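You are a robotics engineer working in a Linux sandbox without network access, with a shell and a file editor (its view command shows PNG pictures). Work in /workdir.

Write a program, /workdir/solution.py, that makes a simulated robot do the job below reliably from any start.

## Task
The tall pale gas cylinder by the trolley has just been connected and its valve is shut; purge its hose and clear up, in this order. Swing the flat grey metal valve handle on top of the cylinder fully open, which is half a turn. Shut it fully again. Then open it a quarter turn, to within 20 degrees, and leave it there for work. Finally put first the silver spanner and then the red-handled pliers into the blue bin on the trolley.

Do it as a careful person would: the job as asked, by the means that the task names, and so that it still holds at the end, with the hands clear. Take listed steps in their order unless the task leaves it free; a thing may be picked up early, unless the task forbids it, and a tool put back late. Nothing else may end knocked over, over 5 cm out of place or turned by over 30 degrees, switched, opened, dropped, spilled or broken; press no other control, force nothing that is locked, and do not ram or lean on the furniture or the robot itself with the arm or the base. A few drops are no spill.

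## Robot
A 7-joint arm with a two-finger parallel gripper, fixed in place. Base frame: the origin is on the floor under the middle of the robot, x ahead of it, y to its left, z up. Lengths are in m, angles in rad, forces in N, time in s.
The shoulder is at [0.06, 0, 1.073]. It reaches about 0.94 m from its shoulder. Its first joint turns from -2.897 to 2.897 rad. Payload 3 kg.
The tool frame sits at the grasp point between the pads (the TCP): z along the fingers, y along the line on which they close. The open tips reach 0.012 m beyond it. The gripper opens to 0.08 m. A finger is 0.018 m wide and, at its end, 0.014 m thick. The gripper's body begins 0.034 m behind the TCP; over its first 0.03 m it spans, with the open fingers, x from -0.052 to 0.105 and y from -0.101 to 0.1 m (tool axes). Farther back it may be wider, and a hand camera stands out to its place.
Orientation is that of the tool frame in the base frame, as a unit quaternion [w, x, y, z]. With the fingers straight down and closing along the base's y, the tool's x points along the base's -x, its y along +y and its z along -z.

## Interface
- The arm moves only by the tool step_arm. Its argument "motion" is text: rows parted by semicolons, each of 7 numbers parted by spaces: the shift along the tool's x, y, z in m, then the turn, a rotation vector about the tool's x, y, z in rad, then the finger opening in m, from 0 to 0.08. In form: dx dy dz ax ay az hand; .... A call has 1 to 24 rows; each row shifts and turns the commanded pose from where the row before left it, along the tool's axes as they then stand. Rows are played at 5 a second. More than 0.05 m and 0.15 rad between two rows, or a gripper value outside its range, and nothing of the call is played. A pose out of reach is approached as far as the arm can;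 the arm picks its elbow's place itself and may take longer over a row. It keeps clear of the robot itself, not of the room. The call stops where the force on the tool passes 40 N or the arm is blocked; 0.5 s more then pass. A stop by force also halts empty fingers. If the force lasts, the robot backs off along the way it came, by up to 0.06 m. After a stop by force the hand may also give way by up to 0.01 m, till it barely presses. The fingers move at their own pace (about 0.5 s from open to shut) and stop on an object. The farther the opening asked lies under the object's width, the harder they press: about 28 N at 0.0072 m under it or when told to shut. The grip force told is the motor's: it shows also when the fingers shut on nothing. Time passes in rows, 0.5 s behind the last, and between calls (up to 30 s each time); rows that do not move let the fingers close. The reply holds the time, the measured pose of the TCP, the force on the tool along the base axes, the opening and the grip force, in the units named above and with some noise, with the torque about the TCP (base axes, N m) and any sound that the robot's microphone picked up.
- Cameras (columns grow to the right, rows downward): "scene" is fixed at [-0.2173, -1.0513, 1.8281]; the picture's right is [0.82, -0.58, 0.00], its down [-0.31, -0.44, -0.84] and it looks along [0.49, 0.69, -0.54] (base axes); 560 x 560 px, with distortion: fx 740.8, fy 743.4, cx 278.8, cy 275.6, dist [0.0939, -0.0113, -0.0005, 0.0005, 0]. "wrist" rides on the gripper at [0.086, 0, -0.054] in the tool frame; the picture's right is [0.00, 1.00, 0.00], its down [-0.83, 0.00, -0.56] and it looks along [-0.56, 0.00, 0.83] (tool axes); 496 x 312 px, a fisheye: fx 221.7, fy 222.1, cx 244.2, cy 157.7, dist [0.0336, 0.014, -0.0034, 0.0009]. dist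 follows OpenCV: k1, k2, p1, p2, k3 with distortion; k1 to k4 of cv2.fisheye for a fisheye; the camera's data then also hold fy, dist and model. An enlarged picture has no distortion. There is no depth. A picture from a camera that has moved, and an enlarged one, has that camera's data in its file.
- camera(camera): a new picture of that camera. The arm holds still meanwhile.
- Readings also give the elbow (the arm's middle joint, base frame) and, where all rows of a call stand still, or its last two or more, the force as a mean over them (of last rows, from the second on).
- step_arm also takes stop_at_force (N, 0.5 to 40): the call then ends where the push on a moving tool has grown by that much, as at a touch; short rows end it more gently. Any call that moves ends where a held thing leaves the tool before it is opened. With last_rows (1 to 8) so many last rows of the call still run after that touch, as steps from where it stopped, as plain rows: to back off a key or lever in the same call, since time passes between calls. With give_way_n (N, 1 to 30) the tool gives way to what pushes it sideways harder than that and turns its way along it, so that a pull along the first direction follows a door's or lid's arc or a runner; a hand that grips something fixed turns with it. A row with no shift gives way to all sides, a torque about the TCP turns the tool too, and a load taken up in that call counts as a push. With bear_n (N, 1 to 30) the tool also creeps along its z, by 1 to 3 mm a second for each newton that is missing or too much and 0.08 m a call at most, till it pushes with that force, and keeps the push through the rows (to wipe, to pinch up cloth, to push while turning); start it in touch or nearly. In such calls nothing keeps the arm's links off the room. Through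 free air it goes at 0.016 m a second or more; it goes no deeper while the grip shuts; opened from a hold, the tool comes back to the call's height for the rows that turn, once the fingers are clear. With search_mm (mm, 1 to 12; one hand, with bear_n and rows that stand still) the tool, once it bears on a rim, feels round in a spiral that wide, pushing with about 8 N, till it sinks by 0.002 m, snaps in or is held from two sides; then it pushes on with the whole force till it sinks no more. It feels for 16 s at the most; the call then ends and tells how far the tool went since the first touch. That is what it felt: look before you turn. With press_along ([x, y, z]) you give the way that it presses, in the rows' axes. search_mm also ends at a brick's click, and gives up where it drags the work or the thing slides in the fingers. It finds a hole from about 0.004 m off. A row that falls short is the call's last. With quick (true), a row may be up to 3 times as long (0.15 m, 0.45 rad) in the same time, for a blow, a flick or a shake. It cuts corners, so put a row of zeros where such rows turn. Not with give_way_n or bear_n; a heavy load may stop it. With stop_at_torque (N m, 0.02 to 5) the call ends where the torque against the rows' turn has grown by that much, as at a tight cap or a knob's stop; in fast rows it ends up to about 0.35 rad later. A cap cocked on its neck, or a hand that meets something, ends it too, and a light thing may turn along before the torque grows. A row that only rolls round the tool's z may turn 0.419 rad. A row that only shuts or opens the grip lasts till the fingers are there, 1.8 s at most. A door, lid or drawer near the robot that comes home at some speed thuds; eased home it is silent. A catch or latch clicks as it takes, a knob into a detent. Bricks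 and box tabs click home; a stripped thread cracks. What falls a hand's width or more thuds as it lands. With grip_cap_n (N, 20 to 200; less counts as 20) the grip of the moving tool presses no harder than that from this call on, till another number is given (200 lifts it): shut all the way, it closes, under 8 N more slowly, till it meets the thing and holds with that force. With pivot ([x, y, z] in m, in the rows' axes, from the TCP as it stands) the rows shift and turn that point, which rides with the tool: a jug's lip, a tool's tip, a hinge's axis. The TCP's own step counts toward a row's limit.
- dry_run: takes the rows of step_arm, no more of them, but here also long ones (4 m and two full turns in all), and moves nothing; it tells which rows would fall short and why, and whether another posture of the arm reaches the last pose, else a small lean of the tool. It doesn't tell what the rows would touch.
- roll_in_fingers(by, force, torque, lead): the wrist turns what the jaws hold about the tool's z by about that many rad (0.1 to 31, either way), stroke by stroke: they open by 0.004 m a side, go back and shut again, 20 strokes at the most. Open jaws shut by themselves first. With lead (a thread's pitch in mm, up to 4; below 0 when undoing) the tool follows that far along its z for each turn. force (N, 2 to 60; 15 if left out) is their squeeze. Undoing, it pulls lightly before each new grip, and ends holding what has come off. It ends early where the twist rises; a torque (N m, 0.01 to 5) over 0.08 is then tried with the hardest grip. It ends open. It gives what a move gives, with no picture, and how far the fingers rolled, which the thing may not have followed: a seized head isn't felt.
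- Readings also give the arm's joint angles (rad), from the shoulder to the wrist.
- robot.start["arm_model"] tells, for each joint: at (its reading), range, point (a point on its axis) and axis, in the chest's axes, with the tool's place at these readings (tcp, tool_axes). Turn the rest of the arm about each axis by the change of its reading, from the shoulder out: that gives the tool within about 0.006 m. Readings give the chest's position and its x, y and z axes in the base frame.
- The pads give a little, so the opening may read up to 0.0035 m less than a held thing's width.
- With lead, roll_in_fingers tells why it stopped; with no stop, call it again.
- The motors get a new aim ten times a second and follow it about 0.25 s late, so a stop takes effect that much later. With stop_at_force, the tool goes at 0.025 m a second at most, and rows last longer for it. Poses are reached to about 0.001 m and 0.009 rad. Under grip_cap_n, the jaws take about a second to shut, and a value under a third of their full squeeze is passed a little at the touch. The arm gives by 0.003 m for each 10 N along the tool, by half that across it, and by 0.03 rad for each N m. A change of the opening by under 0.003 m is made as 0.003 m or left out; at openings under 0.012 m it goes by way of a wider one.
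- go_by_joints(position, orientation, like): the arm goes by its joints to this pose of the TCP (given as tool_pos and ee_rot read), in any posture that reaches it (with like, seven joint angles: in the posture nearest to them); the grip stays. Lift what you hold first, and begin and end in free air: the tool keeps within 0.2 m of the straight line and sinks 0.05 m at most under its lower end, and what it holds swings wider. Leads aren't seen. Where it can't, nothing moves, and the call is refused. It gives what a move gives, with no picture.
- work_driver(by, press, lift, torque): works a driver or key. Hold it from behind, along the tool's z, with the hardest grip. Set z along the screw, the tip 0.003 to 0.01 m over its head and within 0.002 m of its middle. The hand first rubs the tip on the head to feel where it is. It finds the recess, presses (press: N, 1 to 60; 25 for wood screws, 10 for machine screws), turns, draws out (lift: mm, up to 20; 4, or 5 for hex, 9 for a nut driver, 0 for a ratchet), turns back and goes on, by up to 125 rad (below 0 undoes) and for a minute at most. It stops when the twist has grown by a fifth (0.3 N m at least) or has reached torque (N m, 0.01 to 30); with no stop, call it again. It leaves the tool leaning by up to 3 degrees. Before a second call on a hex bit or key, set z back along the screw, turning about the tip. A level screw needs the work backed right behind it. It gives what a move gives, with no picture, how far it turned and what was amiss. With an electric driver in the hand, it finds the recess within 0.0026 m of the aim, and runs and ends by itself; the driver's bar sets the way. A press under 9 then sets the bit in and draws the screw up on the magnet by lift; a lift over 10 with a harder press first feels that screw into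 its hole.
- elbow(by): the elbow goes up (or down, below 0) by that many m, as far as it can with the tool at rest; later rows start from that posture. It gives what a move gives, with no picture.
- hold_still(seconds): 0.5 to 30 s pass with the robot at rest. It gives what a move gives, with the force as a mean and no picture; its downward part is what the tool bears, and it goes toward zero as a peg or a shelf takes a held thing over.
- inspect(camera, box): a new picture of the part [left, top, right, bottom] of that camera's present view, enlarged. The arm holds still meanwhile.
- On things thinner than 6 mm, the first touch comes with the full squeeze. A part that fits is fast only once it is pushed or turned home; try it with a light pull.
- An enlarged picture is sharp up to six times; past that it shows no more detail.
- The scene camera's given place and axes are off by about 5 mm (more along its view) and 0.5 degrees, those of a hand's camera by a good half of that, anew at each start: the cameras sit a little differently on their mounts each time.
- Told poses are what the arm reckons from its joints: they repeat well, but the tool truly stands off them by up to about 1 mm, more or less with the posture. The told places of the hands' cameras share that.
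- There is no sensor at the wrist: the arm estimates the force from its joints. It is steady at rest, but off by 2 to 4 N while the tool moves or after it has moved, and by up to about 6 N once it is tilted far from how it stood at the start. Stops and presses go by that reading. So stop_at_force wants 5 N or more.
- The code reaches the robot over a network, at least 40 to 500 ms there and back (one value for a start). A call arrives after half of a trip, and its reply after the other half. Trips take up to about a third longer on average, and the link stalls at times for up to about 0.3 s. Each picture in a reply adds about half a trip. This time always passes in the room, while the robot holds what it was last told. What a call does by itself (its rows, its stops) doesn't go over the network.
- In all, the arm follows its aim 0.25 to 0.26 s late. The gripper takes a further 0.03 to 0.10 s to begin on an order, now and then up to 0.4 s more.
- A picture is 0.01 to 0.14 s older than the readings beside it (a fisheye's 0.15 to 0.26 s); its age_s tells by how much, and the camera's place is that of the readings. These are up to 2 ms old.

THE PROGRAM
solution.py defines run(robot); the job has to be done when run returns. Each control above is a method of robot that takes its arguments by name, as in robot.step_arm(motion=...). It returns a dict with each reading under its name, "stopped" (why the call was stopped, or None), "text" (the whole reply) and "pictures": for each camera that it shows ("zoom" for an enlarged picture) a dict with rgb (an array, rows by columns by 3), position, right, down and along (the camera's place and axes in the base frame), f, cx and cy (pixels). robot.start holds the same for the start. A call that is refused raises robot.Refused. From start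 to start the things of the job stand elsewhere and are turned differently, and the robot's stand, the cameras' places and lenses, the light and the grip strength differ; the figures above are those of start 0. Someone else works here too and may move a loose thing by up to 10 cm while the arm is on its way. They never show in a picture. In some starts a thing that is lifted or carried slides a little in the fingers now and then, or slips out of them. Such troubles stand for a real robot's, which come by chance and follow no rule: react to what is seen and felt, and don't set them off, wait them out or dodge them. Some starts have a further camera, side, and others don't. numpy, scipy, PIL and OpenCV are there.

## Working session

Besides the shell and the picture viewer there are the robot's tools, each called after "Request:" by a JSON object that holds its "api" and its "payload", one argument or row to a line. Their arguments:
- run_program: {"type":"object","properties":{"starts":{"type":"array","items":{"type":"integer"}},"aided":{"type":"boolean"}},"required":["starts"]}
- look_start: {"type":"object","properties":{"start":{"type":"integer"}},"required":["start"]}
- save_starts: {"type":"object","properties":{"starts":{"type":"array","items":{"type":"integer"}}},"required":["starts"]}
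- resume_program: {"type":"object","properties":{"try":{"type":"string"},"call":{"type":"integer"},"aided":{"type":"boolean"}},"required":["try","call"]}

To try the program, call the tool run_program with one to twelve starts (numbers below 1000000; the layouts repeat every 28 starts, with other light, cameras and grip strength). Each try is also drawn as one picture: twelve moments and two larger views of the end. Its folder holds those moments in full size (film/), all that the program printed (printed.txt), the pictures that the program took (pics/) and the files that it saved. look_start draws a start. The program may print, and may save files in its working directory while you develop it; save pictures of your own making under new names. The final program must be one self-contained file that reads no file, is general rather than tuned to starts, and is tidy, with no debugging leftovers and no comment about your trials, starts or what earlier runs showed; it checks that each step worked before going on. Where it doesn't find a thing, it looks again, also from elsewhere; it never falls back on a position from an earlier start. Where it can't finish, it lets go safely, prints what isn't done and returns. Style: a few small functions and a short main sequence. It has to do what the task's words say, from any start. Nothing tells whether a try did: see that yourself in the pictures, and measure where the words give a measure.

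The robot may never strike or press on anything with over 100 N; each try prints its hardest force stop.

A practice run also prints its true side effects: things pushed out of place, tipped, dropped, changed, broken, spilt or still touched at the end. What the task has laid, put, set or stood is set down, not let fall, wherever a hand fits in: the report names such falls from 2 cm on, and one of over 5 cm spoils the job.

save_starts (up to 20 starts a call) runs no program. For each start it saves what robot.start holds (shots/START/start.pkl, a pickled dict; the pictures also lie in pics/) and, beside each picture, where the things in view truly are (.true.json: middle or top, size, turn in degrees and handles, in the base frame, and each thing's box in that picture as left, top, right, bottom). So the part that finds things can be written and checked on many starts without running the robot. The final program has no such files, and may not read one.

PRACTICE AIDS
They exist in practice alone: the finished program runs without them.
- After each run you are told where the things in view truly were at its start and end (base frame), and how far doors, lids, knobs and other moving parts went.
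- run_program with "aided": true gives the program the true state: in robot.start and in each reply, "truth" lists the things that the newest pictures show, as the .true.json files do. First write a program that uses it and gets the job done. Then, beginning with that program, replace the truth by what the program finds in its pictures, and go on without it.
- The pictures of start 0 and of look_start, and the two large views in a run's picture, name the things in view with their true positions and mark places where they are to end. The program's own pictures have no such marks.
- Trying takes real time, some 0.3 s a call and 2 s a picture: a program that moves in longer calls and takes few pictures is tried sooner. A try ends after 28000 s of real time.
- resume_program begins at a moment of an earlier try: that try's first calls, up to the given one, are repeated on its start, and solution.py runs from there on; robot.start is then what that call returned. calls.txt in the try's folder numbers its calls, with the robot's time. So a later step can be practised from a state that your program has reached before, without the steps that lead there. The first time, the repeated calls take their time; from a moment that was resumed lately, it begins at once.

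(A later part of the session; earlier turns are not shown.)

View /workdir/dev/m.png

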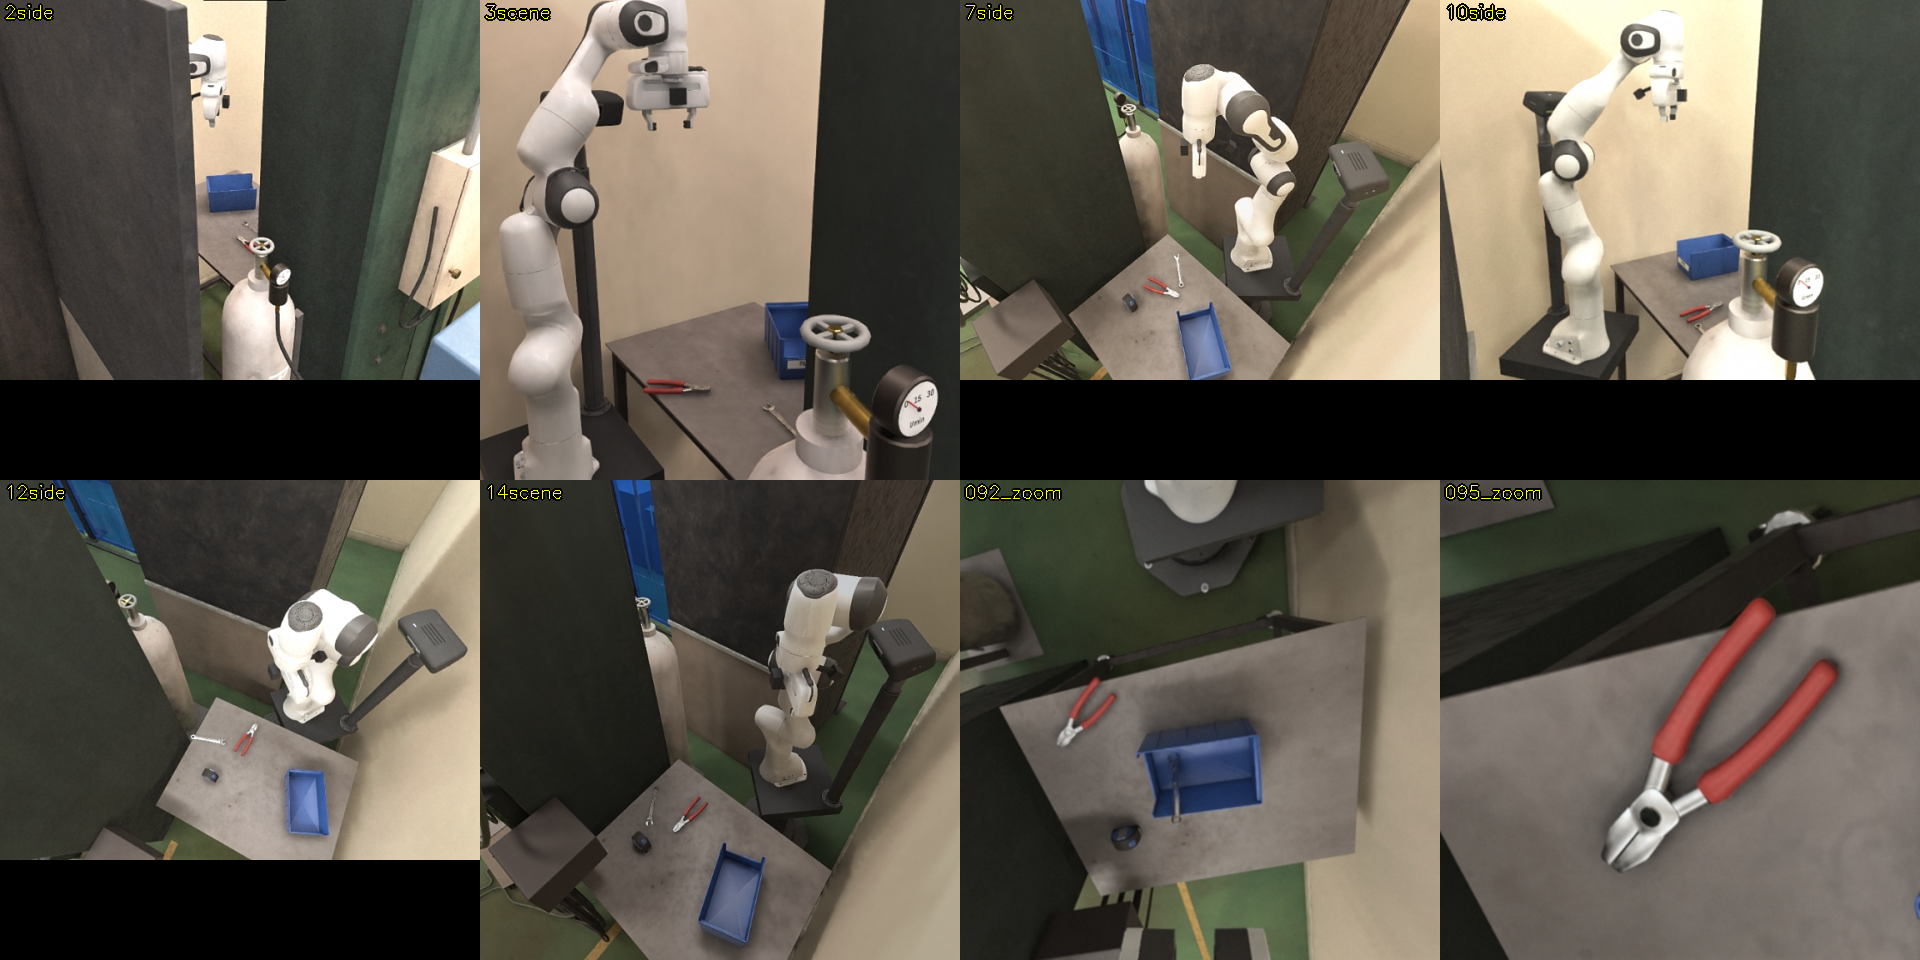

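```bash
cd /workdir; wc -l src/*.py; cat src/1_head.py src/2_vision.py
```

```text
  119 src/1_head.py
  262 src/2_vision.py
  128 src/3_arm.py
  114 src/4_valve.py
  177 src/5_bench.py
   90 src/6_tools.py
  890 total
"""Purge the gas cylinder's hose, then put the spanner and the pliers into the blue bin.

The valve wheel is too far off for a grip from above, so the hand takes it from the side and
turns it in short strokes, reading its angle from the spokes. The hand is wider than the bin,
so each tool is held near one end and propped inside it, foot on the floor and head against
the opposite wall, which leaves it no height to fall.
"""
from collections import namedtuple
from itertools import product

import cv2
import numpy as np
from scipy.ndimage import map_coordinates
from scipy.optimize import minimize
from scipy.spatial.transform import Rotation

UP = np.array([0.0, 0.0, 1.0])
SQUARE = np.array([(-1, -1, -1), (1, -1, -1), (1, 1, -1), (-1, 1, -1)])
DEG = np.pi / 180
OPEN = 0.08
MAST_BEARING = 125 * DEG                 # the stand's own mast is behind this

WHEEL_HEIGHT = 1.39                      # rough; the pictures give the exact one
WHEEL_RING, WHEEL_TUBE, WHEEL_SPOKE = 0.0308, 0.005, 0.0032
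STROKE, NUDGE = 30 * DEG, 6 * DEG
TROLLEY_HEIGHT = 0.849
TROLLEY_HALF = np.array([0.283, 0.375])
BIN_HALF = np.array([0.075, 0.1175, 0.0625])
BIN_WALL, BIN_FRONT_HEIGHT = 0.003, 0.07
PROP_SLOPE = 44 * DEG
CARRY_HEIGHT = 0.19
JAW_PLAY = 0.022
CLUTTER_HALF = np.array([0.034, 0.034, 0.034])

Pose = namedtuple("Pose", "at axes")
Box = namedtuple("Box", "at axes half")


class Failed(Exception):
    """A step of the job can't be finished."""


# ---------------------------------------------------------------- geometry

def turn(axis, angle):
    x, y, z = axis
    cross = np.array([[0, -z, y], [z, 0, -x], [-y, x, 0]])
    return np.eye(3) + np.sin(angle) * cross + (1 - np.cos(angle)) * cross @ cross


def to_base(frame, points):
    return np.asarray(points) @ frame.axes.T + frame.at


def to_frame(frame, points):
    return (np.asarray(points) - frame.at) @ frame.axes


def compose(frame, pose):
    return Pose(to_base(frame, pose.at), frame.axes @ pose.axes)


def inverted(pose):
    return Pose(-pose.at @ pose.axes, pose.axes.T)


def rotation_vector(matrix):
    return Rotation.from_matrix(matrix).as_rotvec()


def hand_axes(camera_side, pitch):
    """Fingers down with the camera toward a heading, then the fingers swung out toward it."""
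    return turn(UP, camera_side) @ turn((0, 1, 0), -pitch) @ np.diag([1.0, -1.0, -1.0])


def facing(bearing):
    """A posture drawn in close, with the hand's camera looking out along the bearing."""
    return np.array([bearing, -0.29, 0, 0.6, 0, 1.7, -np.pi])


def overlooking(bearing):
    """A posture drawn in close, with the hand's camera looking down along the bearing."""
    return np.array([bearing, -0.29, 0, 1.04, 0, 2.39, 0])


def shifted(pose, by):
    return Pose(pose.at + by, pose.axes)


def close(pose, other, distance):
    """Whether two poses agree within a distance; a radian of turn counts as 0.1 m."""
    spin = rotation_vector(pose.axes.T @ other.axes)
    return np.linalg.norm([*(pose.at - other.at), *(0.1 * spin)]) < distance


def wrapped(angle, period=2 * np.pi):
    return (angle + period / 2) % period - period / 2


def heading(vector):
    return np.arctan2(vector[1], vector[0])


def grid(low, high, spacing=0.02):
    """Points that fill a box."""
    return np.array(list(product(*(np.linspace(a, b, int(abs(b - a) / spacing) + 2)
                                   for a, b in zip(low, high)))))


def clearance(points, boxes, radius=0.0):
    """The least distance from balls round the points to the boxes; below 0 where they cut."""
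    least = np.inf
    for box in boxes:
        beyond = np.abs(to_frame(box, points)) - box.half
        distance = np.linalg.norm(beyond.clip(min=0), axis=1) + beyond.max(axis=1).clip(max=0)
        least = min(least, (distance - radius).min())
    return least


# ---------------------------------------------------------------- outlines
# An outline is two rows of complex numbers: points in a plane and the normals there.

def line(*corners, spacing=0.002):
    parts = []
    for a, b in zip(corners, corners[1:]):
        points = np.linspace(a, b, int(abs(b - a) / spacing) + 1, endpoint=False)
        parts.append([points, np.full(len(points), 1j * (b - a) / abs(b - a))])
    return np.hstack(parts)


def arc(centre, radius, start, end):
    normals = np.exp(1j * np.arange(start * DEG, end * DEG, 0.001 / radius))
    return np.array([centre + radius * normals, normals])


def mirrored(*parts):
    half = np.hstack(parts)
    return np.hstack([half, half.conj()])


def trolley_outline():
    corner = complex(*TROLLEY_HALF)
    return mirrored(line(corner.real, corner, -corner.conjugate(), -corner.real, spacing=0.01))


def spanner_outline():
    shank = line(-0.068 + 0.0063j, -0.02 + 0.0058j, 0.035 + 0.0064j, 0.058 + 0.0088j)
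    ring = arc(-0.0768, 0.0102, 0, 180), arc(-0.0768, 0.0069, 0, 180)
    mouth = line(0.085 - 0.002j, 0.072 - 0.005j, 0.067 + 0.0005j, 0.069 + 0.008j, 0.082 + 0.011j,
                 spacing=0.001)
    return np.hstack([mirrored(shank, *ring), arc(0.0725 + 0.002j, 0.0147, 50, 340), mouth])


def pliers_outline():
    return mirrored(line(-0.084 + 0.015j, -0.045 + 0.015j, -0.01 + 0.01j, 0.014 + 0.0065j),
                    arc(-0.083 + 0.021j, 0.006, 90, 270),
                    line(-0.084 + 0.027j, -0.045 + 0.028j, -0.01 + 0.0255j, 0.014 + 0.0235j,
                         0.036 + 0.011j, 0.04 + 0.0125j, 0.075 + 0.0125j, 0.09 + 0.006j, 0.09))


def bar_edges(middle, radius, slant):
    """Both edges of a round bar as a slanting view casts them on the bar's own plane."""
    points, normals = middle
    reach = radius * np.hypot(1, (normals * np.conj(slant)).real) * normals
    return np.hstack([[points + reach, normals], [points - reach, normals]])


def ring_outline(slant):
    return bar_edges(arc(0, WHEEL_RING, 0, 360), WHEEL_TUBE, slant)


def spokes_outline():
    middles = [line(0.010 * way, 0.024 * way, spacing=0.001) for way in (1, 1j, -1, -1j)]
    return bar_edges(np.hstack(middles), WHEEL_SPOKE, 0)


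# A hold is a place along the tool, from its middle, and the tool's width there; the first one
# serves for the bin. The slot is the tool's place along the bin.
Tool = namedtuple("Tool", "name outline red half slot holds")
SPANNER = Tool("spanner", spanner_outline(), False, np.array([0.087, 0.015, 0.004]), -0.058,
               [(-0.052, 0.012), (-0.026, 0.012), (0.0, 0.0125), (0.024, 0.0135)])
PLIERS = Tool("pliers", pliers_outline(), True, np.array([0.088, 0.028, 0.008]), 0.033,
              [(-0.053, 0.0545), (-0.025, 0.053), (0.0, 0.049), (0.054, 0.024)])


# ---------------------------------------------------------------- pictures

def project(picture, points):
    """The pixels at which points of the base frame appear."""
    offset = np.asarray(points) - picture["position"]
    x, y, z = (offset @ np.asarray(picture[axis]) for axis in ("right", "down", "along"))
    k = picture.get("dist", np.zeros(4))
    aside = np.hypot(x, y) + 1e-9
    if picture.get("model") == "fisheye":
        r = np.arctan2(aside, z).clip(max=1.5)
        r = r * (1 + k[0] * r**2 + k[1] * r**4 + k[2] * r**6 + k[3] * r**8)
    else:
        r = aside / np.maximum(z, 1e-3)
        r = r * (1 + k[0] * r.clip(max=2)**2 + k[1] * r.clip(max=2)**4)
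    return np.stack([picture["cx"] + picture["f"] * r * x / aside,
                     picture["cy"] + picture.get("fy", picture["f"]) * r * y / aside], axis=-1)


def grown(mask, pixels):
    disc = cv2.getStructuringElement(cv2.MORPH_ELLIPSE, (2 * int(pixels) + 1,) * 2)
    return cv2.dilate(mask.astype(np.uint8), disc) > 0


def climb(score, start, steps):
    """The nearest maximum of a function, as (value, arguments)."""
    simplex = np.vstack([np.zeros(len(steps)), np.eye(len(steps))])
    best = minimize(lambda x: -score(*(start + x * steps)), simplex[0], method="Nelder-Mead",
                    options={"initial_simplex": simplex, "xatol": 0.02, "fatol": 1e-4})
    return -best.fun, start + best.x * steps


class Plan:
    """A picture redrawn to scale on a plane. Spots on it are complex numbers, in metres."""

    def __init__(self, picture, centre, reach, step, axes=np.eye(3)):
        self.frame, self.step = Pose(np.asarray(centre, float), axes), step
        self.middle = int(reach / step)
        self.eye = to_frame(self.frame, picture["position"])
        x, y = np.meshgrid(*[np.arange(-self.middle, self.middle + 1) * step] * 2)
        self.spots = x + 1j * y
        self.points = to_base(self.frame, np.dstack([x, y, 0 * x]))
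        pixels = project(picture, self.points).astype(np.float32)
        self.seen = ((pixels >= 0) & (pixels < picture["rgb"].shape[1::-1])).all(axis=2)
        self.rgb = cv2.remap(picture["rgb"].astype(np.float32), pixels, None, cv2.INTER_LINEAR)
        red, green, blue = cv2.blur(self.rgb, (3, 3)).transpose(2, 0, 1) + 5
        tint = np.log(2 * blue / (red + green))
        grey = tint[self.seen & (np.abs(tint) < 0.25)]
        self.blue = self.seen & (tint > 0.17 + (np.median(grey) if grey.size else 0))
        self.red = red > 1.7 * np.maximum(green, blue)
        self.edges = self._edges() * ~grown(~self.seen, 4)

    def _edges(self):
        """Edge strength from 0 to 1, with twice the edge normal's angle as its phase."""
        smooth = cv2.GaussianBlur(np.log(self.rgb + 20), (0, 0), 1.0)
        down, right = np.gradient(smooth, axis=(0, 1))
        doubled = ((right + 1j * down) ** 2).mean(axis=2)
        return doubled / (np.abs(doubled) + 0.03 * np.sqrt(np.abs(doubled)) + 1e-4)

    def covered(self, faces):
        """The part of the plan that the camera sees in line with these flat faces."""
        rays = to_frame(self.frame, faces) - self.eye
        hits = self.eye - rays * self.eye[2] / np.minimum(rays[..., 2:], -1e-2)
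        mask = np.zeros(self.spots.shape, np.uint8)
        for corners in np.round(16 * (hits[..., :2] / self.step + self.middle)).astype(np.int32):
            cv2.fillConvexPoly(mask, corners, 1, shift=4)
        return mask > 0

    def within(self, box, margin=0.0):
        return (np.abs(to_frame(box, self.points)) < box.half + margin)[..., :2].all(axis=2)

    def slant(self, spot):
        return (spot - complex(*self.eye[:2])) / self.eye[2]

    def pose(self, spot, angle, scale=1.0):
        """The pose of a thing that shows at this spot, so many times its true size."""
        local = self.eye + ([spot.real, spot.imag, 0] - self.eye) / scale
        return Pose(to_base(self.frame, local), self.frame.axes @ turn(UP, angle))

    def score(self, outline, spot, angle, scale=1.0):
        points, normals = outline * np.exp(1j * angle)
        cells = (spot + scale * points) / self.step + self.middle * (1 + 1j)
        edges = map_coordinates(self.edges, [cells.imag, cells.real], order=1)
        return (edges * normals.conj() ** 2).real.mean()

    def score_map(self, outline, angle):
        points, normals = outline * np.exp(1j * angle)
        half = int(np.abs(points).max() / self.step) + 1
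        cells = np.round(points / self.step) + half * (1 + 1j)
        stencil = np.zeros((2 * half + 1, 2 * half + 1, 1), np.complex64)
        np.add.at(stencil, (cells.imag.astype(int), cells.real.astype(int), 0), normals ** 2)
        edges = np.pad(self.edges, half).astype(np.complex64)[..., None]
        return cv2.matchTemplate(edges.view(np.float32), stencil.view(np.float32),
                                 cv2.TM_CCORR) / len(points)

    def match(self, outline, angles, where=True):
        """The best fit of an outline with its middle in the given region, as (score, pose)."""
        peaks = []
        for angle in angles:
            scores = self.score_map(outline, angle) * where
            spot = self.spots.flat[scores.argmax()]
            peaks.append((scores.max(), spot.real, spot.imag, angle))
        fits = [climb(lambda x, y, angle: self.score(outline, x + 1j * y, angle),
                      peak[1:], [self.step, self.step, DEG]) for peak in sorted(peaks)[-6:]]
        score, (x, y, angle) = max(fits, key=lambda fit: fit[0])
        return score, self.pose(x + 1j * y, angle)


# ---------------------------------------------------------------- things in pictures

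def wheel_candidates(picture, centre, count=3):
    plan = Plan(picture, centre, 0.4, 0.0025)
    scores = plan.score_map(ring_outline(plan.slant(0)), 0)
    for _ in range(count):
        spot = plan.spots.flat[scores.argmax()]
        scores[np.abs(plan.spots - spot) < 0.03] = 0
        yield plan.pose(spot, 0).at


def fit_wheel(picture, near):
    """The wheel close to a point, as (score, centre); its apparent size gives its distance."""
    plan = Plan(picture, near, 0.075, 0.0008)
    ring = ring_outline(plan.slant(0))
    fits = []
    for scale in (0.9, 1.0, 1.1):
        spot = plan.spots.flat[plan.score_map(ring * [[scale], [1]], 0).argmax()]
        fits.append(climb(lambda x, y, size: plan.score(ring, x + 1j * y, 0, size),
                          [spot.real, spot.imag, scale], [0.001, 0.001, 0.02]))
    score, (x, y, scale) = max(fits, key=lambda fit: fit[0])
    return score, plan.pose(x + 1j * y, 0, scale).at


def fit_spokes(picture, centre):
    """The direction of the wheel's spokes seen from above, as (score, angle)."""
    plan = Plan(picture, centre, 0.04, 0.0005)
    score, pose = plan.match(spokes_outline(), np.arange(0, 90, 3) * DEG, np.abs(plan.spots) < 0.008)
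    return score, heading(pose.axes[:, 0])


def bin_faces():
    """The bin's floor and walls in its own frame; the low front wall is toward -y."""
    floor = BIN_HALF * SQUARE
    heights = BIN_FRONT_HEIGHT, *[2 * BIN_HALF[2]] * 3
    return np.array([floor] + [[a, b, b + height * UP, a + height * UP]
                               for a, b, height in zip(floor, np.roll(floor, -1, axis=0), heights)])


def fit_bin(picture, near, reach):
    """The blue bin within reach of a point, as (score, box)."""
    plan = Plan(picture, [*near[:2], TROLLEY_HEIGHT + BIN_HALF[2]], reach + 0.2, 0.005)
    bulk = cv2.blur(plan.blue * 1.0, (31, 31)) - cv2.blur(plan.blue * 1.0, (91, 91))
    spot = plan.spots.flat[np.where(np.abs(plan.spots) < reach, bulk, -1).argmax()]
    plan, faces = Plan(picture, plan.pose(spot, 0).at, 0.24, 0.0015), bin_faces()

    def agreement(x, y, angle):
        covered = plan.covered(to_base(plan.pose(x + 1j * y, angle), faces)) & plan.seen
        return np.count_nonzero(covered & plan.blue) / (np.count_nonzero(covered | plan.blue) + 1)

    fits = [climb(agreement, [0, 0, angle * DEG], [0.02, 0.02, 0.2]) for angle in range(0, 360, 30)]
    score, (x, y, angle) = max(fits, key=lambda fit: fit[0])
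    return score, Box(*plan.pose(x + 1j * y, angle), BIN_HALF)


def fit_trolley(picture, bin_box):
    """The trolley's top under the bin, as (score, box)."""
    plan = Plan(picture, [*bin_box.at[:2], TROLLEY_HEIGHT], 0.85, 0.005)
    score, pose = plan.match(trolley_outline(), np.arange(0, 180, 1.5) * DEG,
                             np.abs(plan.spots) < 0.38)
    return score, Box(pose.at - 0.1 * UP, pose.axes, np.append(TROLLEY_HALF, 0.1))




def fit_tool(plan, tool, where):
    """The tool lying in the plan's plane, either side up, as (score, pose)."""
    if tool.red:
        where = where & grown(plan.red, 0.015 / plan.step)
    else:
        plan.edges *= ~grown(plan.red, 0.004 / plan.step)
    score, pose = plan.match(tool.outline, np.arange(0, 360, 4) * DEG, where)
    ends = heading(pose.axes[:, 0] @ plan.frame.axes) + np.array([-2, 0, 2, 178, 180, 182]) * DEG
    return max((plan.match(outline, ends, where) for outline in (tool.outline, tool.outline.conj())),
               key=lambda fit: fit[0])


def find_clutter(picture, top, bin_box):
    """Boxes round the bulky things beside the bin: dark like shadows, but with sharp edges."""
    plan = Plan(picture, [*top.at[:2], TROLLEY_HEIGHT + CLUTTER_HALF[2]], 0.5, 0.004)
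    free = plan.covered(to_base(top, [-SQUARE * (top.half - [0.02, 0.02, 0])]))
    free &= plan.seen & ~grown(plan.covered(to_base(bin_box, bin_faces())), 2)
    light = plan.rgb.mean(axis=2)
    dark = free & (plan.blue | (light < 0.62 * np.median(light[free])))
    bulky = cv2.blur(1.0 * dark, (9, 9)) > 0.7
    sharp = cv2.blur(free * np.abs(plan.edges), (15, 15)) > 0.45
    middles = cv2.connectedComponentsWithStats(grown(bulky & sharp, 3).astype(np.uint8))[3][1:]
    return [Box(plan.points[round(row), round(column)], top.axes, CLUTTER_HALF)
            for column, row in middles]
```

```bash
cd /workdir; cat src/3_arm.py src/4_valve.py
```

```text
# ---------------------------------------------------------------- the arm

class Chain:
    """The arm's kinematics, from the model that the robot gives."""

    def __init__(self, start):
        model = start["arm_model"]
        chest = Pose(np.array(start["chest position"]), np.array(start["chest axes"]).T)
        self.zero, (self.low, self.high) = np.array(model["at"]), np.array(model["range"]).T
        self.points = to_base(chest, model["point"])
        self.axes = [chest.axes @ axis / np.linalg.norm(axis) for axis in model["axis"]]
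        self.tool = Pose(to_base(chest, model["tcp"]), chest.axes @ np.array(model["tool_axes"]).T)
        self.shoulder = self.points[1]

    def bearing(self, point):
        return heading(point - self.shoulder)

    def forward(self, joints):
        """The tool's pose, a point on each joint and each joint's axis."""
        link, points, axes = Pose(np.zeros(3), np.eye(3)), [], []
        for point, axis, angle in zip(self.points, self.axes, joints - self.zero):
            points.append(to_base(link, point))
            axes.append(link.axes @ axis)
            swing = turn(axes[-1], angle)
            link = Pose(points[-1] + swing @ (link.at - points[-1]), swing @ link.axes)
        return compose(link, self.tool), np.array(points), np.array(axes)

    def inverse(self, pose, joints):
        """The joint angles closest to the given ones that reach the pose, or None."""
        joints = np.clip(joints, self.low, self.high)
        for _ in range(30):
            tool, points, axes = self.forward(joints)
            error = np.append(pose.at - tool.at, 0.3 * rotation_vector(pose.axes @ tool.axes.T))
            if np.linalg.norm(error) < 3e-4:
                return joints
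            rates = np.hstack([np.cross(axes, tool.at - points), 0.3 * axes])
            for _ in range(2):
                step = rates @ np.linalg.solve(rates.T @ rates + 1e-4 * np.eye(6), error)
                rates[np.where(step > 0, joints >= self.high, joints <= self.low)] = 0
            joints = np.clip(joints + step * min(1, 0.3 / np.abs(step).max()), self.low, self.high)
        return None

    def from_above(self, pose):
        """Joint angles with the elbow up for a pose whose fingers point down, or None."""
        bearing, middle = self.bearing(pose.at), (self.low[6] + self.high[6]) / 2
        roll = middle + wrapped(bearing - heading(-pose.axes[:, 0]) - middle)
        return self.inverse(pose, [bearing, 0.2, 0, 1.9, 0, 1.05, roll])


def hand_points(opening):
    """Points that fill the hand with its camera, and the fingers, in the tool frame."""
    finger = grid((-0.009, opening / 2, -0.03), (0.009, opening / 2 + 0.016, 0.012))
    return np.vstack([grid((-0.02, -0.101, -0.11), (0.02, 0.101, -0.034)),
                      grid((-0.052, -0.017, -0.084), (-0.029, 0.017, -0.047)),
                      grid((0.02, -0.012, -0.085), (0.108, 0.012, -0.052)),
                      finger, finger * [1, -1, 1]])


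class Arm:
    """The robot's controls in terms of poses. Moves tell whether they ran to their end."""

    def __init__(self, robot):
        self.robot, self.chain, self.opening = robot, Chain(robot.start), OPEN
        self._read(robot.start)
        self.first_pose = self.pose

    def _read(self, reply):
        axes = Rotation.from_quat(np.roll(reply["ee_rot"], -1)).as_matrix()
        self.pose = Pose(np.array(reply["tool_pos"]), axes)
        self.joints, self.width = np.array(reply["joint angles"]), reply["grip_width"]
        return not reply.get("stopped")

    def _play(self, rows, **options):
        texts = [" ".join(f"{value:.5f}" for value in (*row, self.opening)) for row in rows]
        return all(self._read(self.robot.step_arm(motion="; ".join(texts[i:i + 24]), **options))
                   for i in range(0, len(texts), 24))

    def move(self, *poses, step=0.025, **options):
        rows, here = [], self.pose
        for pose in poses:
            shift, spin = pose.at - here.at, rotation_vector(here.axes.T @ pose.axes)
            count = int(max(np.linalg.norm(shift), 0.3 * np.linalg.norm(spin)) / step) + 1
            for i in range(count):
                axes = here.axes @ Rotation.from_rotvec(spin * i / count).as_matrix()
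                rows.append(np.append(shift @ axes, spin) / count)
            here = pose
        return self._play(rows, **options)

    def touch(self, pose):
        """Creep toward a pose and stop at the first contact."""
        return self.move(pose, step=0.0015, stop_at_force=7)

    def grip(self, opening, **options):
        self.opening = opening
        return self._play(np.zeros((5, 6)), **options)

    def go(self, joints):
        """Take up a posture, in two halves if the robot refuses the whole way."""
        try:
            done = self._go(joints)
        except self.robot.Refused:
            done = self._go((self.joints + joints) / 2) and self._go(joints)
        if not done:
            raise Failed("the arm met something on its way")

    def _go(self, joints):
        pose = self.chain.forward(joints)[0]
        quaternion = np.roll(Rotation.from_matrix(pose.axes).as_quat(), 1)
        return self._read(self.robot.go_by_joints(
            position=pose.at.tolist(), orientation=quaternion.tolist(),
            like=[float(angle) for angle in joints]))

    def look_wide(self):
        self._read(self.robot.hold_still(seconds=0.5))
        return self.robot.camera(camera="wrist")["pictures"]["wrist"]

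    def look(self, point, radius):
        """The hand camera's enlarged picture of a level disc round a point."""
        rim = [point + radius * turn(UP, angle)[:, 0] for angle in np.arange(12) * 30 * DEG]
        first = self.robot.start["pictures"]["wrist"]
        pixels = project(first, to_base(self.first_pose, to_frame(self.pose, rim)))
        size = np.array(first["rgb"].shape[1::-1])
        low = np.clip(pixels.min(axis=0), 0, size - 40)
        box = np.append(low, np.clip(pixels.max(axis=0), low + 40, size)).astype(int)
        self._read(self.robot.hold_still(seconds=0.5))
        return self.robot.inspect(camera="wrist", box=box.tolist())["pictures"]["zoom"]


# ---------------------------------------------------------------- the valve

def find_wheel(arm, bearing):
    """Look round from the given bearing for the valve's wheel and return its centre."""
    for aside in (-80, -120, -40, 0, 40, 80, 120):
        if abs(bearing + aside * DEG) < MAST_BEARING:
            arm.go(facing(bearing + aside * DEG))
            ahead = arm.chain.shoulder + 0.7 * turn(UP, bearing + aside * DEG)[:, 0]
            ahead[2] = WHEEL_HEIGHT
            for near in wheel_candidates(arm.look(ahead, 0.4), ahead):
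                score, centre = fit_wheel(arm.look(near, 0.11), near)
                if score > 0.35:
                    return centre
    raise Failed("the valve's wheel is nowhere to be seen")


class Valve:
    """The wheel, gripped across its rim from the side. Its angle counts from shut, anticlockwise."""

    def __init__(self, arm, centre):
        self.arm, self.centre, self.angle, self.spokes = arm, centre, 0.0, None
        self.bearing = arm.chain.bearing(centre)
        self.tilt = min(np.arange(5, 46, 5) * DEG, key=self._effort)
        if self._effort(self.tilt) == np.inf:
            raise Failed("the valve is out of reach")

    def _grip_pose(self, swing=0.0, back=0.0, tilt=None):
        axes = hand_axes(self.bearing + swing, np.pi / 2 - (tilt or self.tilt))
        palm_gap = WHEEL_RING * np.cos(tilt or self.tilt) - 0.024
        return Pose(self.centre - (palm_gap + back) * axes[:, 2], axes)

    def _posture(self, back=0.0, tilt=None):
        stretched = [self.bearing, 0.5, 0, 1.2, 0, 0.3, -np.pi]
        return self.arm.chain.inverse(self._grip_pose(0, back, tilt), stretched)

    def _effort(self, tilt):
        """How far the joints have to go for a generous half stroke with the hand so tilted."""
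        middle = self._posture(tilt=tilt)
        if middle is None:
            return np.inf
        end = self.arm.chain.inverse(self._grip_pose(0.6 * STROKE, -0.003, tilt), middle)
        return np.inf if end is None else np.linalg.norm(end - middle)

    def _read_spokes(self):
        for _ in range(3):
            score, spokes = fit_spokes(self.arm.look(self.centre, 0.05), self.centre)
            if score > 0.35:
                return spokes
        raise Failed("the wheel's spokes can't be made out")

    def approach(self):
        arm = self.arm
        arm.go(self._posture(back=0.16))
        for back in (0.13, 0.06):
            arm.move(self._grip_pose(back=back))
            score, self.centre = fit_wheel(arm.look(self.centre, 0.07), self.centre)
            if score < 0.3:
                raise Failed("the wheel isn't where it seemed to be")
        self.spokes = self._read_spokes()
        if not arm.move(self._grip_pose(), step=0.002, stop_at_force=12):
            short = np.linalg.norm(self._grip_pose().at - arm.pose.at)
            if short > 0.008:
                raise Failed("the fingers don't get round the wheel")
            self.centre = self.centre - (short + 0.004) * arm.pose.axes[:, 2]

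    def leave(self):
        self.arm.move(self._grip_pose())
        self.arm.move(self._grip_pose(back=0.16))
        self.arm.go(facing(self.bearing))

    def stroke(self, by):
        """Grip, swing the hand round the stem and let go. Returns how far the wheel followed."""
        arm = self.arm
        arm.move(self._grip_pose(-by / 2))
        before = arm.pose
        arm.grip(0.0, give_way_n=5)
        if abs(arm.width - 2 * (WHEEL_RING + WHEEL_TUBE)) > 0.008:
            raise Failed("the fingers have no hold on the wheel")
        self.centre = self.centre + to_frame(before, arm.pose.at)[1] * before.axes[:, 1]
        arm.move(self._grip_pose(by / 2), step=0.015)
        arm.grip(OPEN)
        spokes = self._read_spokes()
        followed = by / 2 + wrapped(spokes - self.spokes - by / 2, np.pi / 2)
        self.angle, self.spokes = self.angle + followed, spokes
        return followed

    def turn_to(self, angle):
        for _ in range(12):
            left = angle - self.angle
            if abs(left) < 4 * DEG:
                return
            self.stroke(left / np.ceil(abs(left) / STROKE))
        raise Failed(f"the valve stays {self.angle / DEG:.0f} degrees open")

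    def turn_to_stop(self, angle):
        """Turn nearly to the given end, then nudge on until the wheel no longer follows."""
        way = np.sign(angle - self.angle)
        self.turn_to(angle - way * NUDGE)
        for _ in range(8):
            nudge = way * max(NUDGE, way * (angle - self.angle) + NUDGE / 3)
            if self.stroke(nudge) / nudge < 0.5 and abs(self.angle - angle) < 3 * DEG:
                return
        raise Failed(f"the valve has no stop at {self.angle / DEG:.0f} degrees")


def purge_hose(arm, bench):
    valve = Valve(arm, find_wheel(arm, bench.bearing))
    valve.approach()
    valve.turn_to_stop(np.pi)
    valve.turn_to_stop(0.0)
    valve.turn_to(np.pi / 2)
    valve.leave()
```

```bash
cd /workdir; cat src/5_bench.py src/6_tools.py
```

```text
# ---------------------------------------------------------------- the trolley

class Bench:
    """What the hand's camera has last seen of the trolley and the things on it."""

    def __init__(self, arm):
        self.arm, self.clutter, self.lying = arm, [], {}
        first = arm.chain.bearing(arm.pose.at)
        for aside in (0, 50, -50, 100, -100, 150, -150):
            arm.go(overlooking(np.clip(first + aside * DEG, -MAST_BEARING, MAST_BEARING)))
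            picture = arm.look_wide()
            bin_score, self.bin = fit_bin(picture, arm.pose.at, 0.7)
            top_score, self.top = fit_trolley(picture, self.bin)
            if bin_score > 0.7 and top_score > 0.25:
                self.bearing = arm.chain.bearing(self.top.at)
                return
        raise Failed("the trolley with the blue bin is nowhere to be seen")

    def survey(self, tools, view=0):
        """Look over the trolley, from the drawn-in posture or from above one of its quarters."""
        arm = self.arm
        arm.go(overlooking(self.bearing))
        if view:
            quarter = to_base(self.top, -SQUARE[view % 4] * self.top.half * [0.3, 0.4, 1])
            above = Pose(quarter + 0.35 * UP, hand_axes(arm.chain.bearing(quarter), 30 * DEG))
            if (joints := arm.chain.from_above(above)) is not None:
                arm.go(joints)
        middle = np.append(self.top.at[:2], TROLLEY_HEIGHT)
        picture = arm.look_wide() if view else arm.look(middle, 0.47)
        self.see_bin(picture)
        if not view:
            self.top = fit_trolley(picture, self.bin)[1]
            self.clutter = find_clutter(picture, self.top, self.bin)
        self.lying = {}
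        for tool in tools:
            if self.see_tool(tool, picture, middle, 0.45):
                self.inspect(tool)

    def see_bin(self, picture):
        score, box = fit_bin(picture, self.bin.at, 0.2)
        if score > 0.6:
            self.bin = box
        return score > 0.6

    def see_tool(self, tool, picture, near, reach):
        """Look for a tool that lies on the trolley within reach of a point."""
        plan = Plan(picture, [*near[:2], TROLLEY_HEIGHT + tool.half[2]], reach + 0.1, 0.0007 + reach / 350)
        brink = plan.within(self.top, 0.012) & ~plan.within(self.top, -0.012)
        plan.edges *= plan.within(self.top, 0.05) & ~grown(plan.blue, 3) & ~(brink & (reach > 0.2))
        score, pose = fit_tool(plan, tool, plan.within(self.top) & (np.abs(plan.spots) < reach))
        self.lying.pop(tool.name, None)
        if score > 0.35:
            self.lying[tool.name] = Box(*pose, tool.half)
        return tool.name in self.lying

    def inspect(self, tool):
        """Look closely where the tool was last seen; tells whether it is still about there."""
        near = self.lying[tool.name].at
        return self.see_tool(tool, self.arm.look(near, 0.12), near, 0.03)

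    def walls(self):
        """Whatever may stand just beyond the trolley's short ends, and the arm's own column."""
        ends = [Box(to_base(self.top, [0, way * (self.top.half[1] + 0.11), 0]), self.top.axes,
                    np.array([0.35, 0.1, 2.0])) for way in (-1, 1)]
        return ends + [Box(self.arm.chain.shoulder - 0.4 * UP, np.eye(3), np.array([0.09, 0.09, 0.5]))]

    def travel(self, pose):
        """Go to a pose over the trolley, turning the hand only above its middle, where there is room."""
        arm, chain = self.arm, self.arm.chain
        middle = np.append(self.top.at[:2], TROLLEY_HEIGHT + CARRY_HEIGHT + 0.03)
        hub, goal = chain.from_above(Pose(middle, hand_axes(self.bearing + np.pi, 0))), chain.from_above(pose)
        if hub is None or goal is None:
            raise Failed("that part of the trolley is out of reach")
        for joints in (np.append(hub[:6], arm.joints[6]), np.append(hub[:6], goal[6]), goal):
            arm.go(joints)

    def obstacles(self, tool):
        others = [box for name, box in self.lying.items() if name != tool.name]
        return [self.bin] + self.clutter + others


# ---------------------------------------------------------------- planning

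Grasp = namedtuple("Grasp", "hold width camera_side lean")


def grasp_pose(grasp, lying):
    """The hand on a lying tool. It leans over the short end, its fingertips just clear of the top."""
    axes = hand_axes(heading(-grasp.camera_side * lying.axes[:, 0]), -grasp.camera_side * grasp.lean)
    tips = 0.012 * np.cos(grasp.lean) + 0.009 * abs(np.sin(grasp.lean)) + 0.001
    return Pose(to_base(lying, [grasp.hold, 0, tips - lying.half[2]]), axes)


def propped_pose(grasp, tool, bin_box, wall):
    """The tool across the bin, its long end down at the foot of one wall (1 or -1)."""
    axes = turn(UP, heading(wall * bin_box.axes[:, 0])) @ turn((0, 1, 0), PROP_SLOPE)
    inside = BIN_HALF - BIN_WALL - 0.7 * tool.half[2] - [0.003, 0, 0.001]
    foot = to_base(bin_box, [wall * inside[0], tool.slot, -inside[2]])
    return Pose(foot - tool.half[0] * axes[:, 0], axes)


def release_pose(grasp, tool, bin_box, wall):
    """The hand on the propped tool, and by how much that has to be raised to clear the rim."""
    pose = compose(propped_pose(grasp, tool, bin_box, wall),
                   grasp_pose(grasp, Box(np.zeros(3), np.eye(3), tool.half)))
    points = to_frame(bin_box, to_base(pose, hand_points(0)))
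    over_rim = (np.abs(points) > BIN_HALF - [0.003, 0.02, 0])[:, :2].any(axis=1)
    rise = max(0.0, BIN_HALF[2] + 0.005 - points[over_rim, 2].min())
    return shifted(pose, rise * UP), rise


def crowding(gap, wanted):
    return (max(0.0, wanted - gap) / wanted) ** 2


def posture_cost(bench, joints):
    """How near a posture is to the joints' limits, and the wrist and hand to the walls."""
    if joints is None:
        return np.inf
    chain, walls = bench.arm.chain, bench.walls()
    hand, links, axes = chain.forward(joints)
    wrist = [links[5], links[5] + 0.08 * axes[5], *to_base(hand, [-0.14 * UP, -0.22 * UP])]
    gap = min(clearance(to_base(hand, hand_points(0)), walls), clearance(wrist, walls, 0.055))
    play = np.minimum(joints - chain.low, chain.high - joints).min()
    elbow_ahead = joints[1] + 0.9
    return crowding(gap, 0.03) + 0.4 * crowding(play, 0.3) + crowding(elbow_ahead, 0.6)


def reach_cost(bench, pose):
    return max(posture_cost(bench, bench.arm.chain.from_above(shifted(pose, height * UP)))
               for height in (0, CARRY_HEIGHT))


def pick_cost(bench, tool, grasp, lying):
    pose = grasp_pose(grasp, lying)
    gap = clearance(to_base(pose, hand_points(grasp.width + JAW_PLAY)), bench.obstacles(tool))
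    return reach_cost(bench, pose) + 1.5 * crowding(gap, 0.02)


def best_wall(bench, tool, grasp):
    """The wall of the bin at which to stand the tool's foot, as (cost, wall)."""
    def cost(wall):
        pose, rise = release_pose(grasp, tool, bench.bin, wall)
        return reach_cost(bench, pose) + 30 * rise
    return min((cost(wall), wall) for wall in (-1, 1))


def best_end_grasp(bench, tool, lying):
    """The grasp by which the tool is best picked up and propped in the bin, as (cost, grasp)."""
    stances = (1, 20), (1, 12), (1, 0), (-1, 32), (-1, 22)
    grasps = [Grasp(*tool.holds[0], side, lean * DEG) for side, lean in stances]
    return min((pick_cost(bench, tool, grasp, lying) + best_wall(bench, tool, grasp)[0]
                + 0.1 * (grasp.camera_side < 0), grasp) for grasp in grasps)


def best_free_grasp(bench, tool, lying):
    """The grasp with the most room, anywhere along the tool, as (cost, grasp)."""
    grasps = [Grasp(*hold, side, lean * DEG)
              for hold, side, lean in product(tool.holds, (1, -1), (0, 10, -10, 20, -20))]
    return min((pick_cost(bench, tool, grasp, lying) + abs(grasp.hold) + 0.1 * abs(grasp.lean), grasp)
               for grasp in grasps)


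def best_free_spot(bench, tool, grasp):
    """Where to lay a tool down so that it can be taken by its end, as (cost, box)."""
    reach = np.append(TROLLEY_HALF - 0.11, 0)
    spots = to_base(bench.top, grid(-reach, reach, 0.05)[::2] + (bench.top.half + tool.half) * UP)
    things = bench.obstacles(tool) + bench.walls()
    roomy = sorted(spots, key=lambda spot: -clearance([spot], things))[:6]
    boxes = [Box(spot, turn(UP, angle * DEG), tool.half) for spot in roomy for angle in range(0, 360, 45)]

    def cost(box):
        gap = clearance(to_base(box, grid(-tool.half, tool.half)), things)
        return crowding(gap, 0.03) + pick_cost(bench, tool, grasp, box) + best_end_grasp(bench, tool, box)[0]
    return min(((cost(box), box) for box in boxes), key=lambda option: option[0])


# ---------------------------------------------------------------- the tools

def holding(arm, grasp):
    return abs(arm.width - grasp.width) < 0.003 + 0.3 * grasp.width


def rise(arm):
    """Lift the hand straight up to the height at which things are carried."""
    lift = max(0.0, TROLLEY_HEIGHT + CARRY_HEIGHT - arm.pose.at[2])
    arm.move(shifted(arm.pose, lift * UP), step=0.015)


def pick_up(bench, tool, grasp):
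    """Take the tool, watching it on the way down; tells whether the hand has come up with it."""
    arm = bench.arm
    pose = grasp_pose(grasp, bench.lying[tool.name])
    arm.grip(OPEN)
    bench.travel(shifted(pose, CARRY_HEIGHT * UP))
    for height in (0.13, 0.05):
        planned = pose
        if not (arm.move(shifted(pose, height * UP), step=0.005, stop_at_force=12) and bench.inspect(tool)):
            return False
        pose = grasp_pose(grasp, bench.lying[tool.name])
        if not close(pose, planned, 0.025):
            return False
    arm.grip(grasp.width + JAW_PLAY)
    arm.move(shifted(pose, 0.035 * UP), step=0.005, stop_at_force=12)
    arm.touch(shifted(pose, -0.004 * UP))
    if not close(arm.pose, shifted(pose, -0.002 * UP), 0.005):
        return False
    arm.move(shifted(arm.pose, 0.0015 * UP))
    arm.grip(0.0)
    if holding(arm, grasp):
        rise(arm)
    return holding(arm, grasp)


def lay_down(bench, grasp, spot):
    arm, pose = bench.arm, grasp_pose(grasp, spot)
    bench.travel(shifted(pose, CARRY_HEIGHT * UP))
    arm.move(shifted(pose, 0.03 * UP), step=0.005, stop_at_force=12)
    arm.touch(pose)
    arm.grip(grasp.width + JAW_PLAY)


def prop_in_bin(bench, tool, grasp):
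    """Stand the held tool in the bin; tells whether it was still held when it got there."""
    arm, wall = bench.arm, best_wall(bench, tool, grasp)[1]
    pose = release_pose(grasp, tool, bench.bin, wall)[0]
    bench.travel(shifted(pose, 0.16 * UP))
    for _ in range(3):
        planned = pose
        bench.see_bin(arm.look(bench.bin.at, 0.24))
        pose = release_pose(grasp, tool, bench.bin, wall)[0]
        entry = shifted(pose, -0.025 * wall * bench.bin.axes[:, 0])
        arm.move(shifted(entry, 0.15 * UP))
        if close(pose, planned, 0.02):
            break
    if not holding(arm, grasp):
        return False
    arm.move(shifted(entry, 0.06 * UP), step=0.005, stop_at_force=10) and arm.touch(pose)
    held = holding(arm, grasp)
    arm.grip(arm.width + 0.012)
    return held


def stow(bench, tool, others):
    arm, view = bench.arm, 0
    for _ in range(10):
        bench.survey([tool] + others, view)
        if tool.name not in bench.lying:
            view = (view + 1) % 5
            continue
        view, lying = 0, bench.lying[tool.name]
        (cost, grasp), (free_cost, free_grasp) = (best(bench, tool, lying) for best in (best_end_grasp, best_free_grasp))
        done = False
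        if cost < free_cost + 0.6:
            done = pick_up(bench, tool, grasp) and prop_in_bin(bench, tool, grasp)
        else:
            spot = best_free_spot(bench, tool, free_grasp)[1]
            if pick_up(bench, tool, free_grasp):
                lay_down(bench, free_grasp, spot)
        if not arm.opening:
            arm.grip(min(OPEN, arm.width + 0.012))
        rise(arm)
        if done:
            return
    raise Failed(f"the {tool.name} can't be got into the bin")
```

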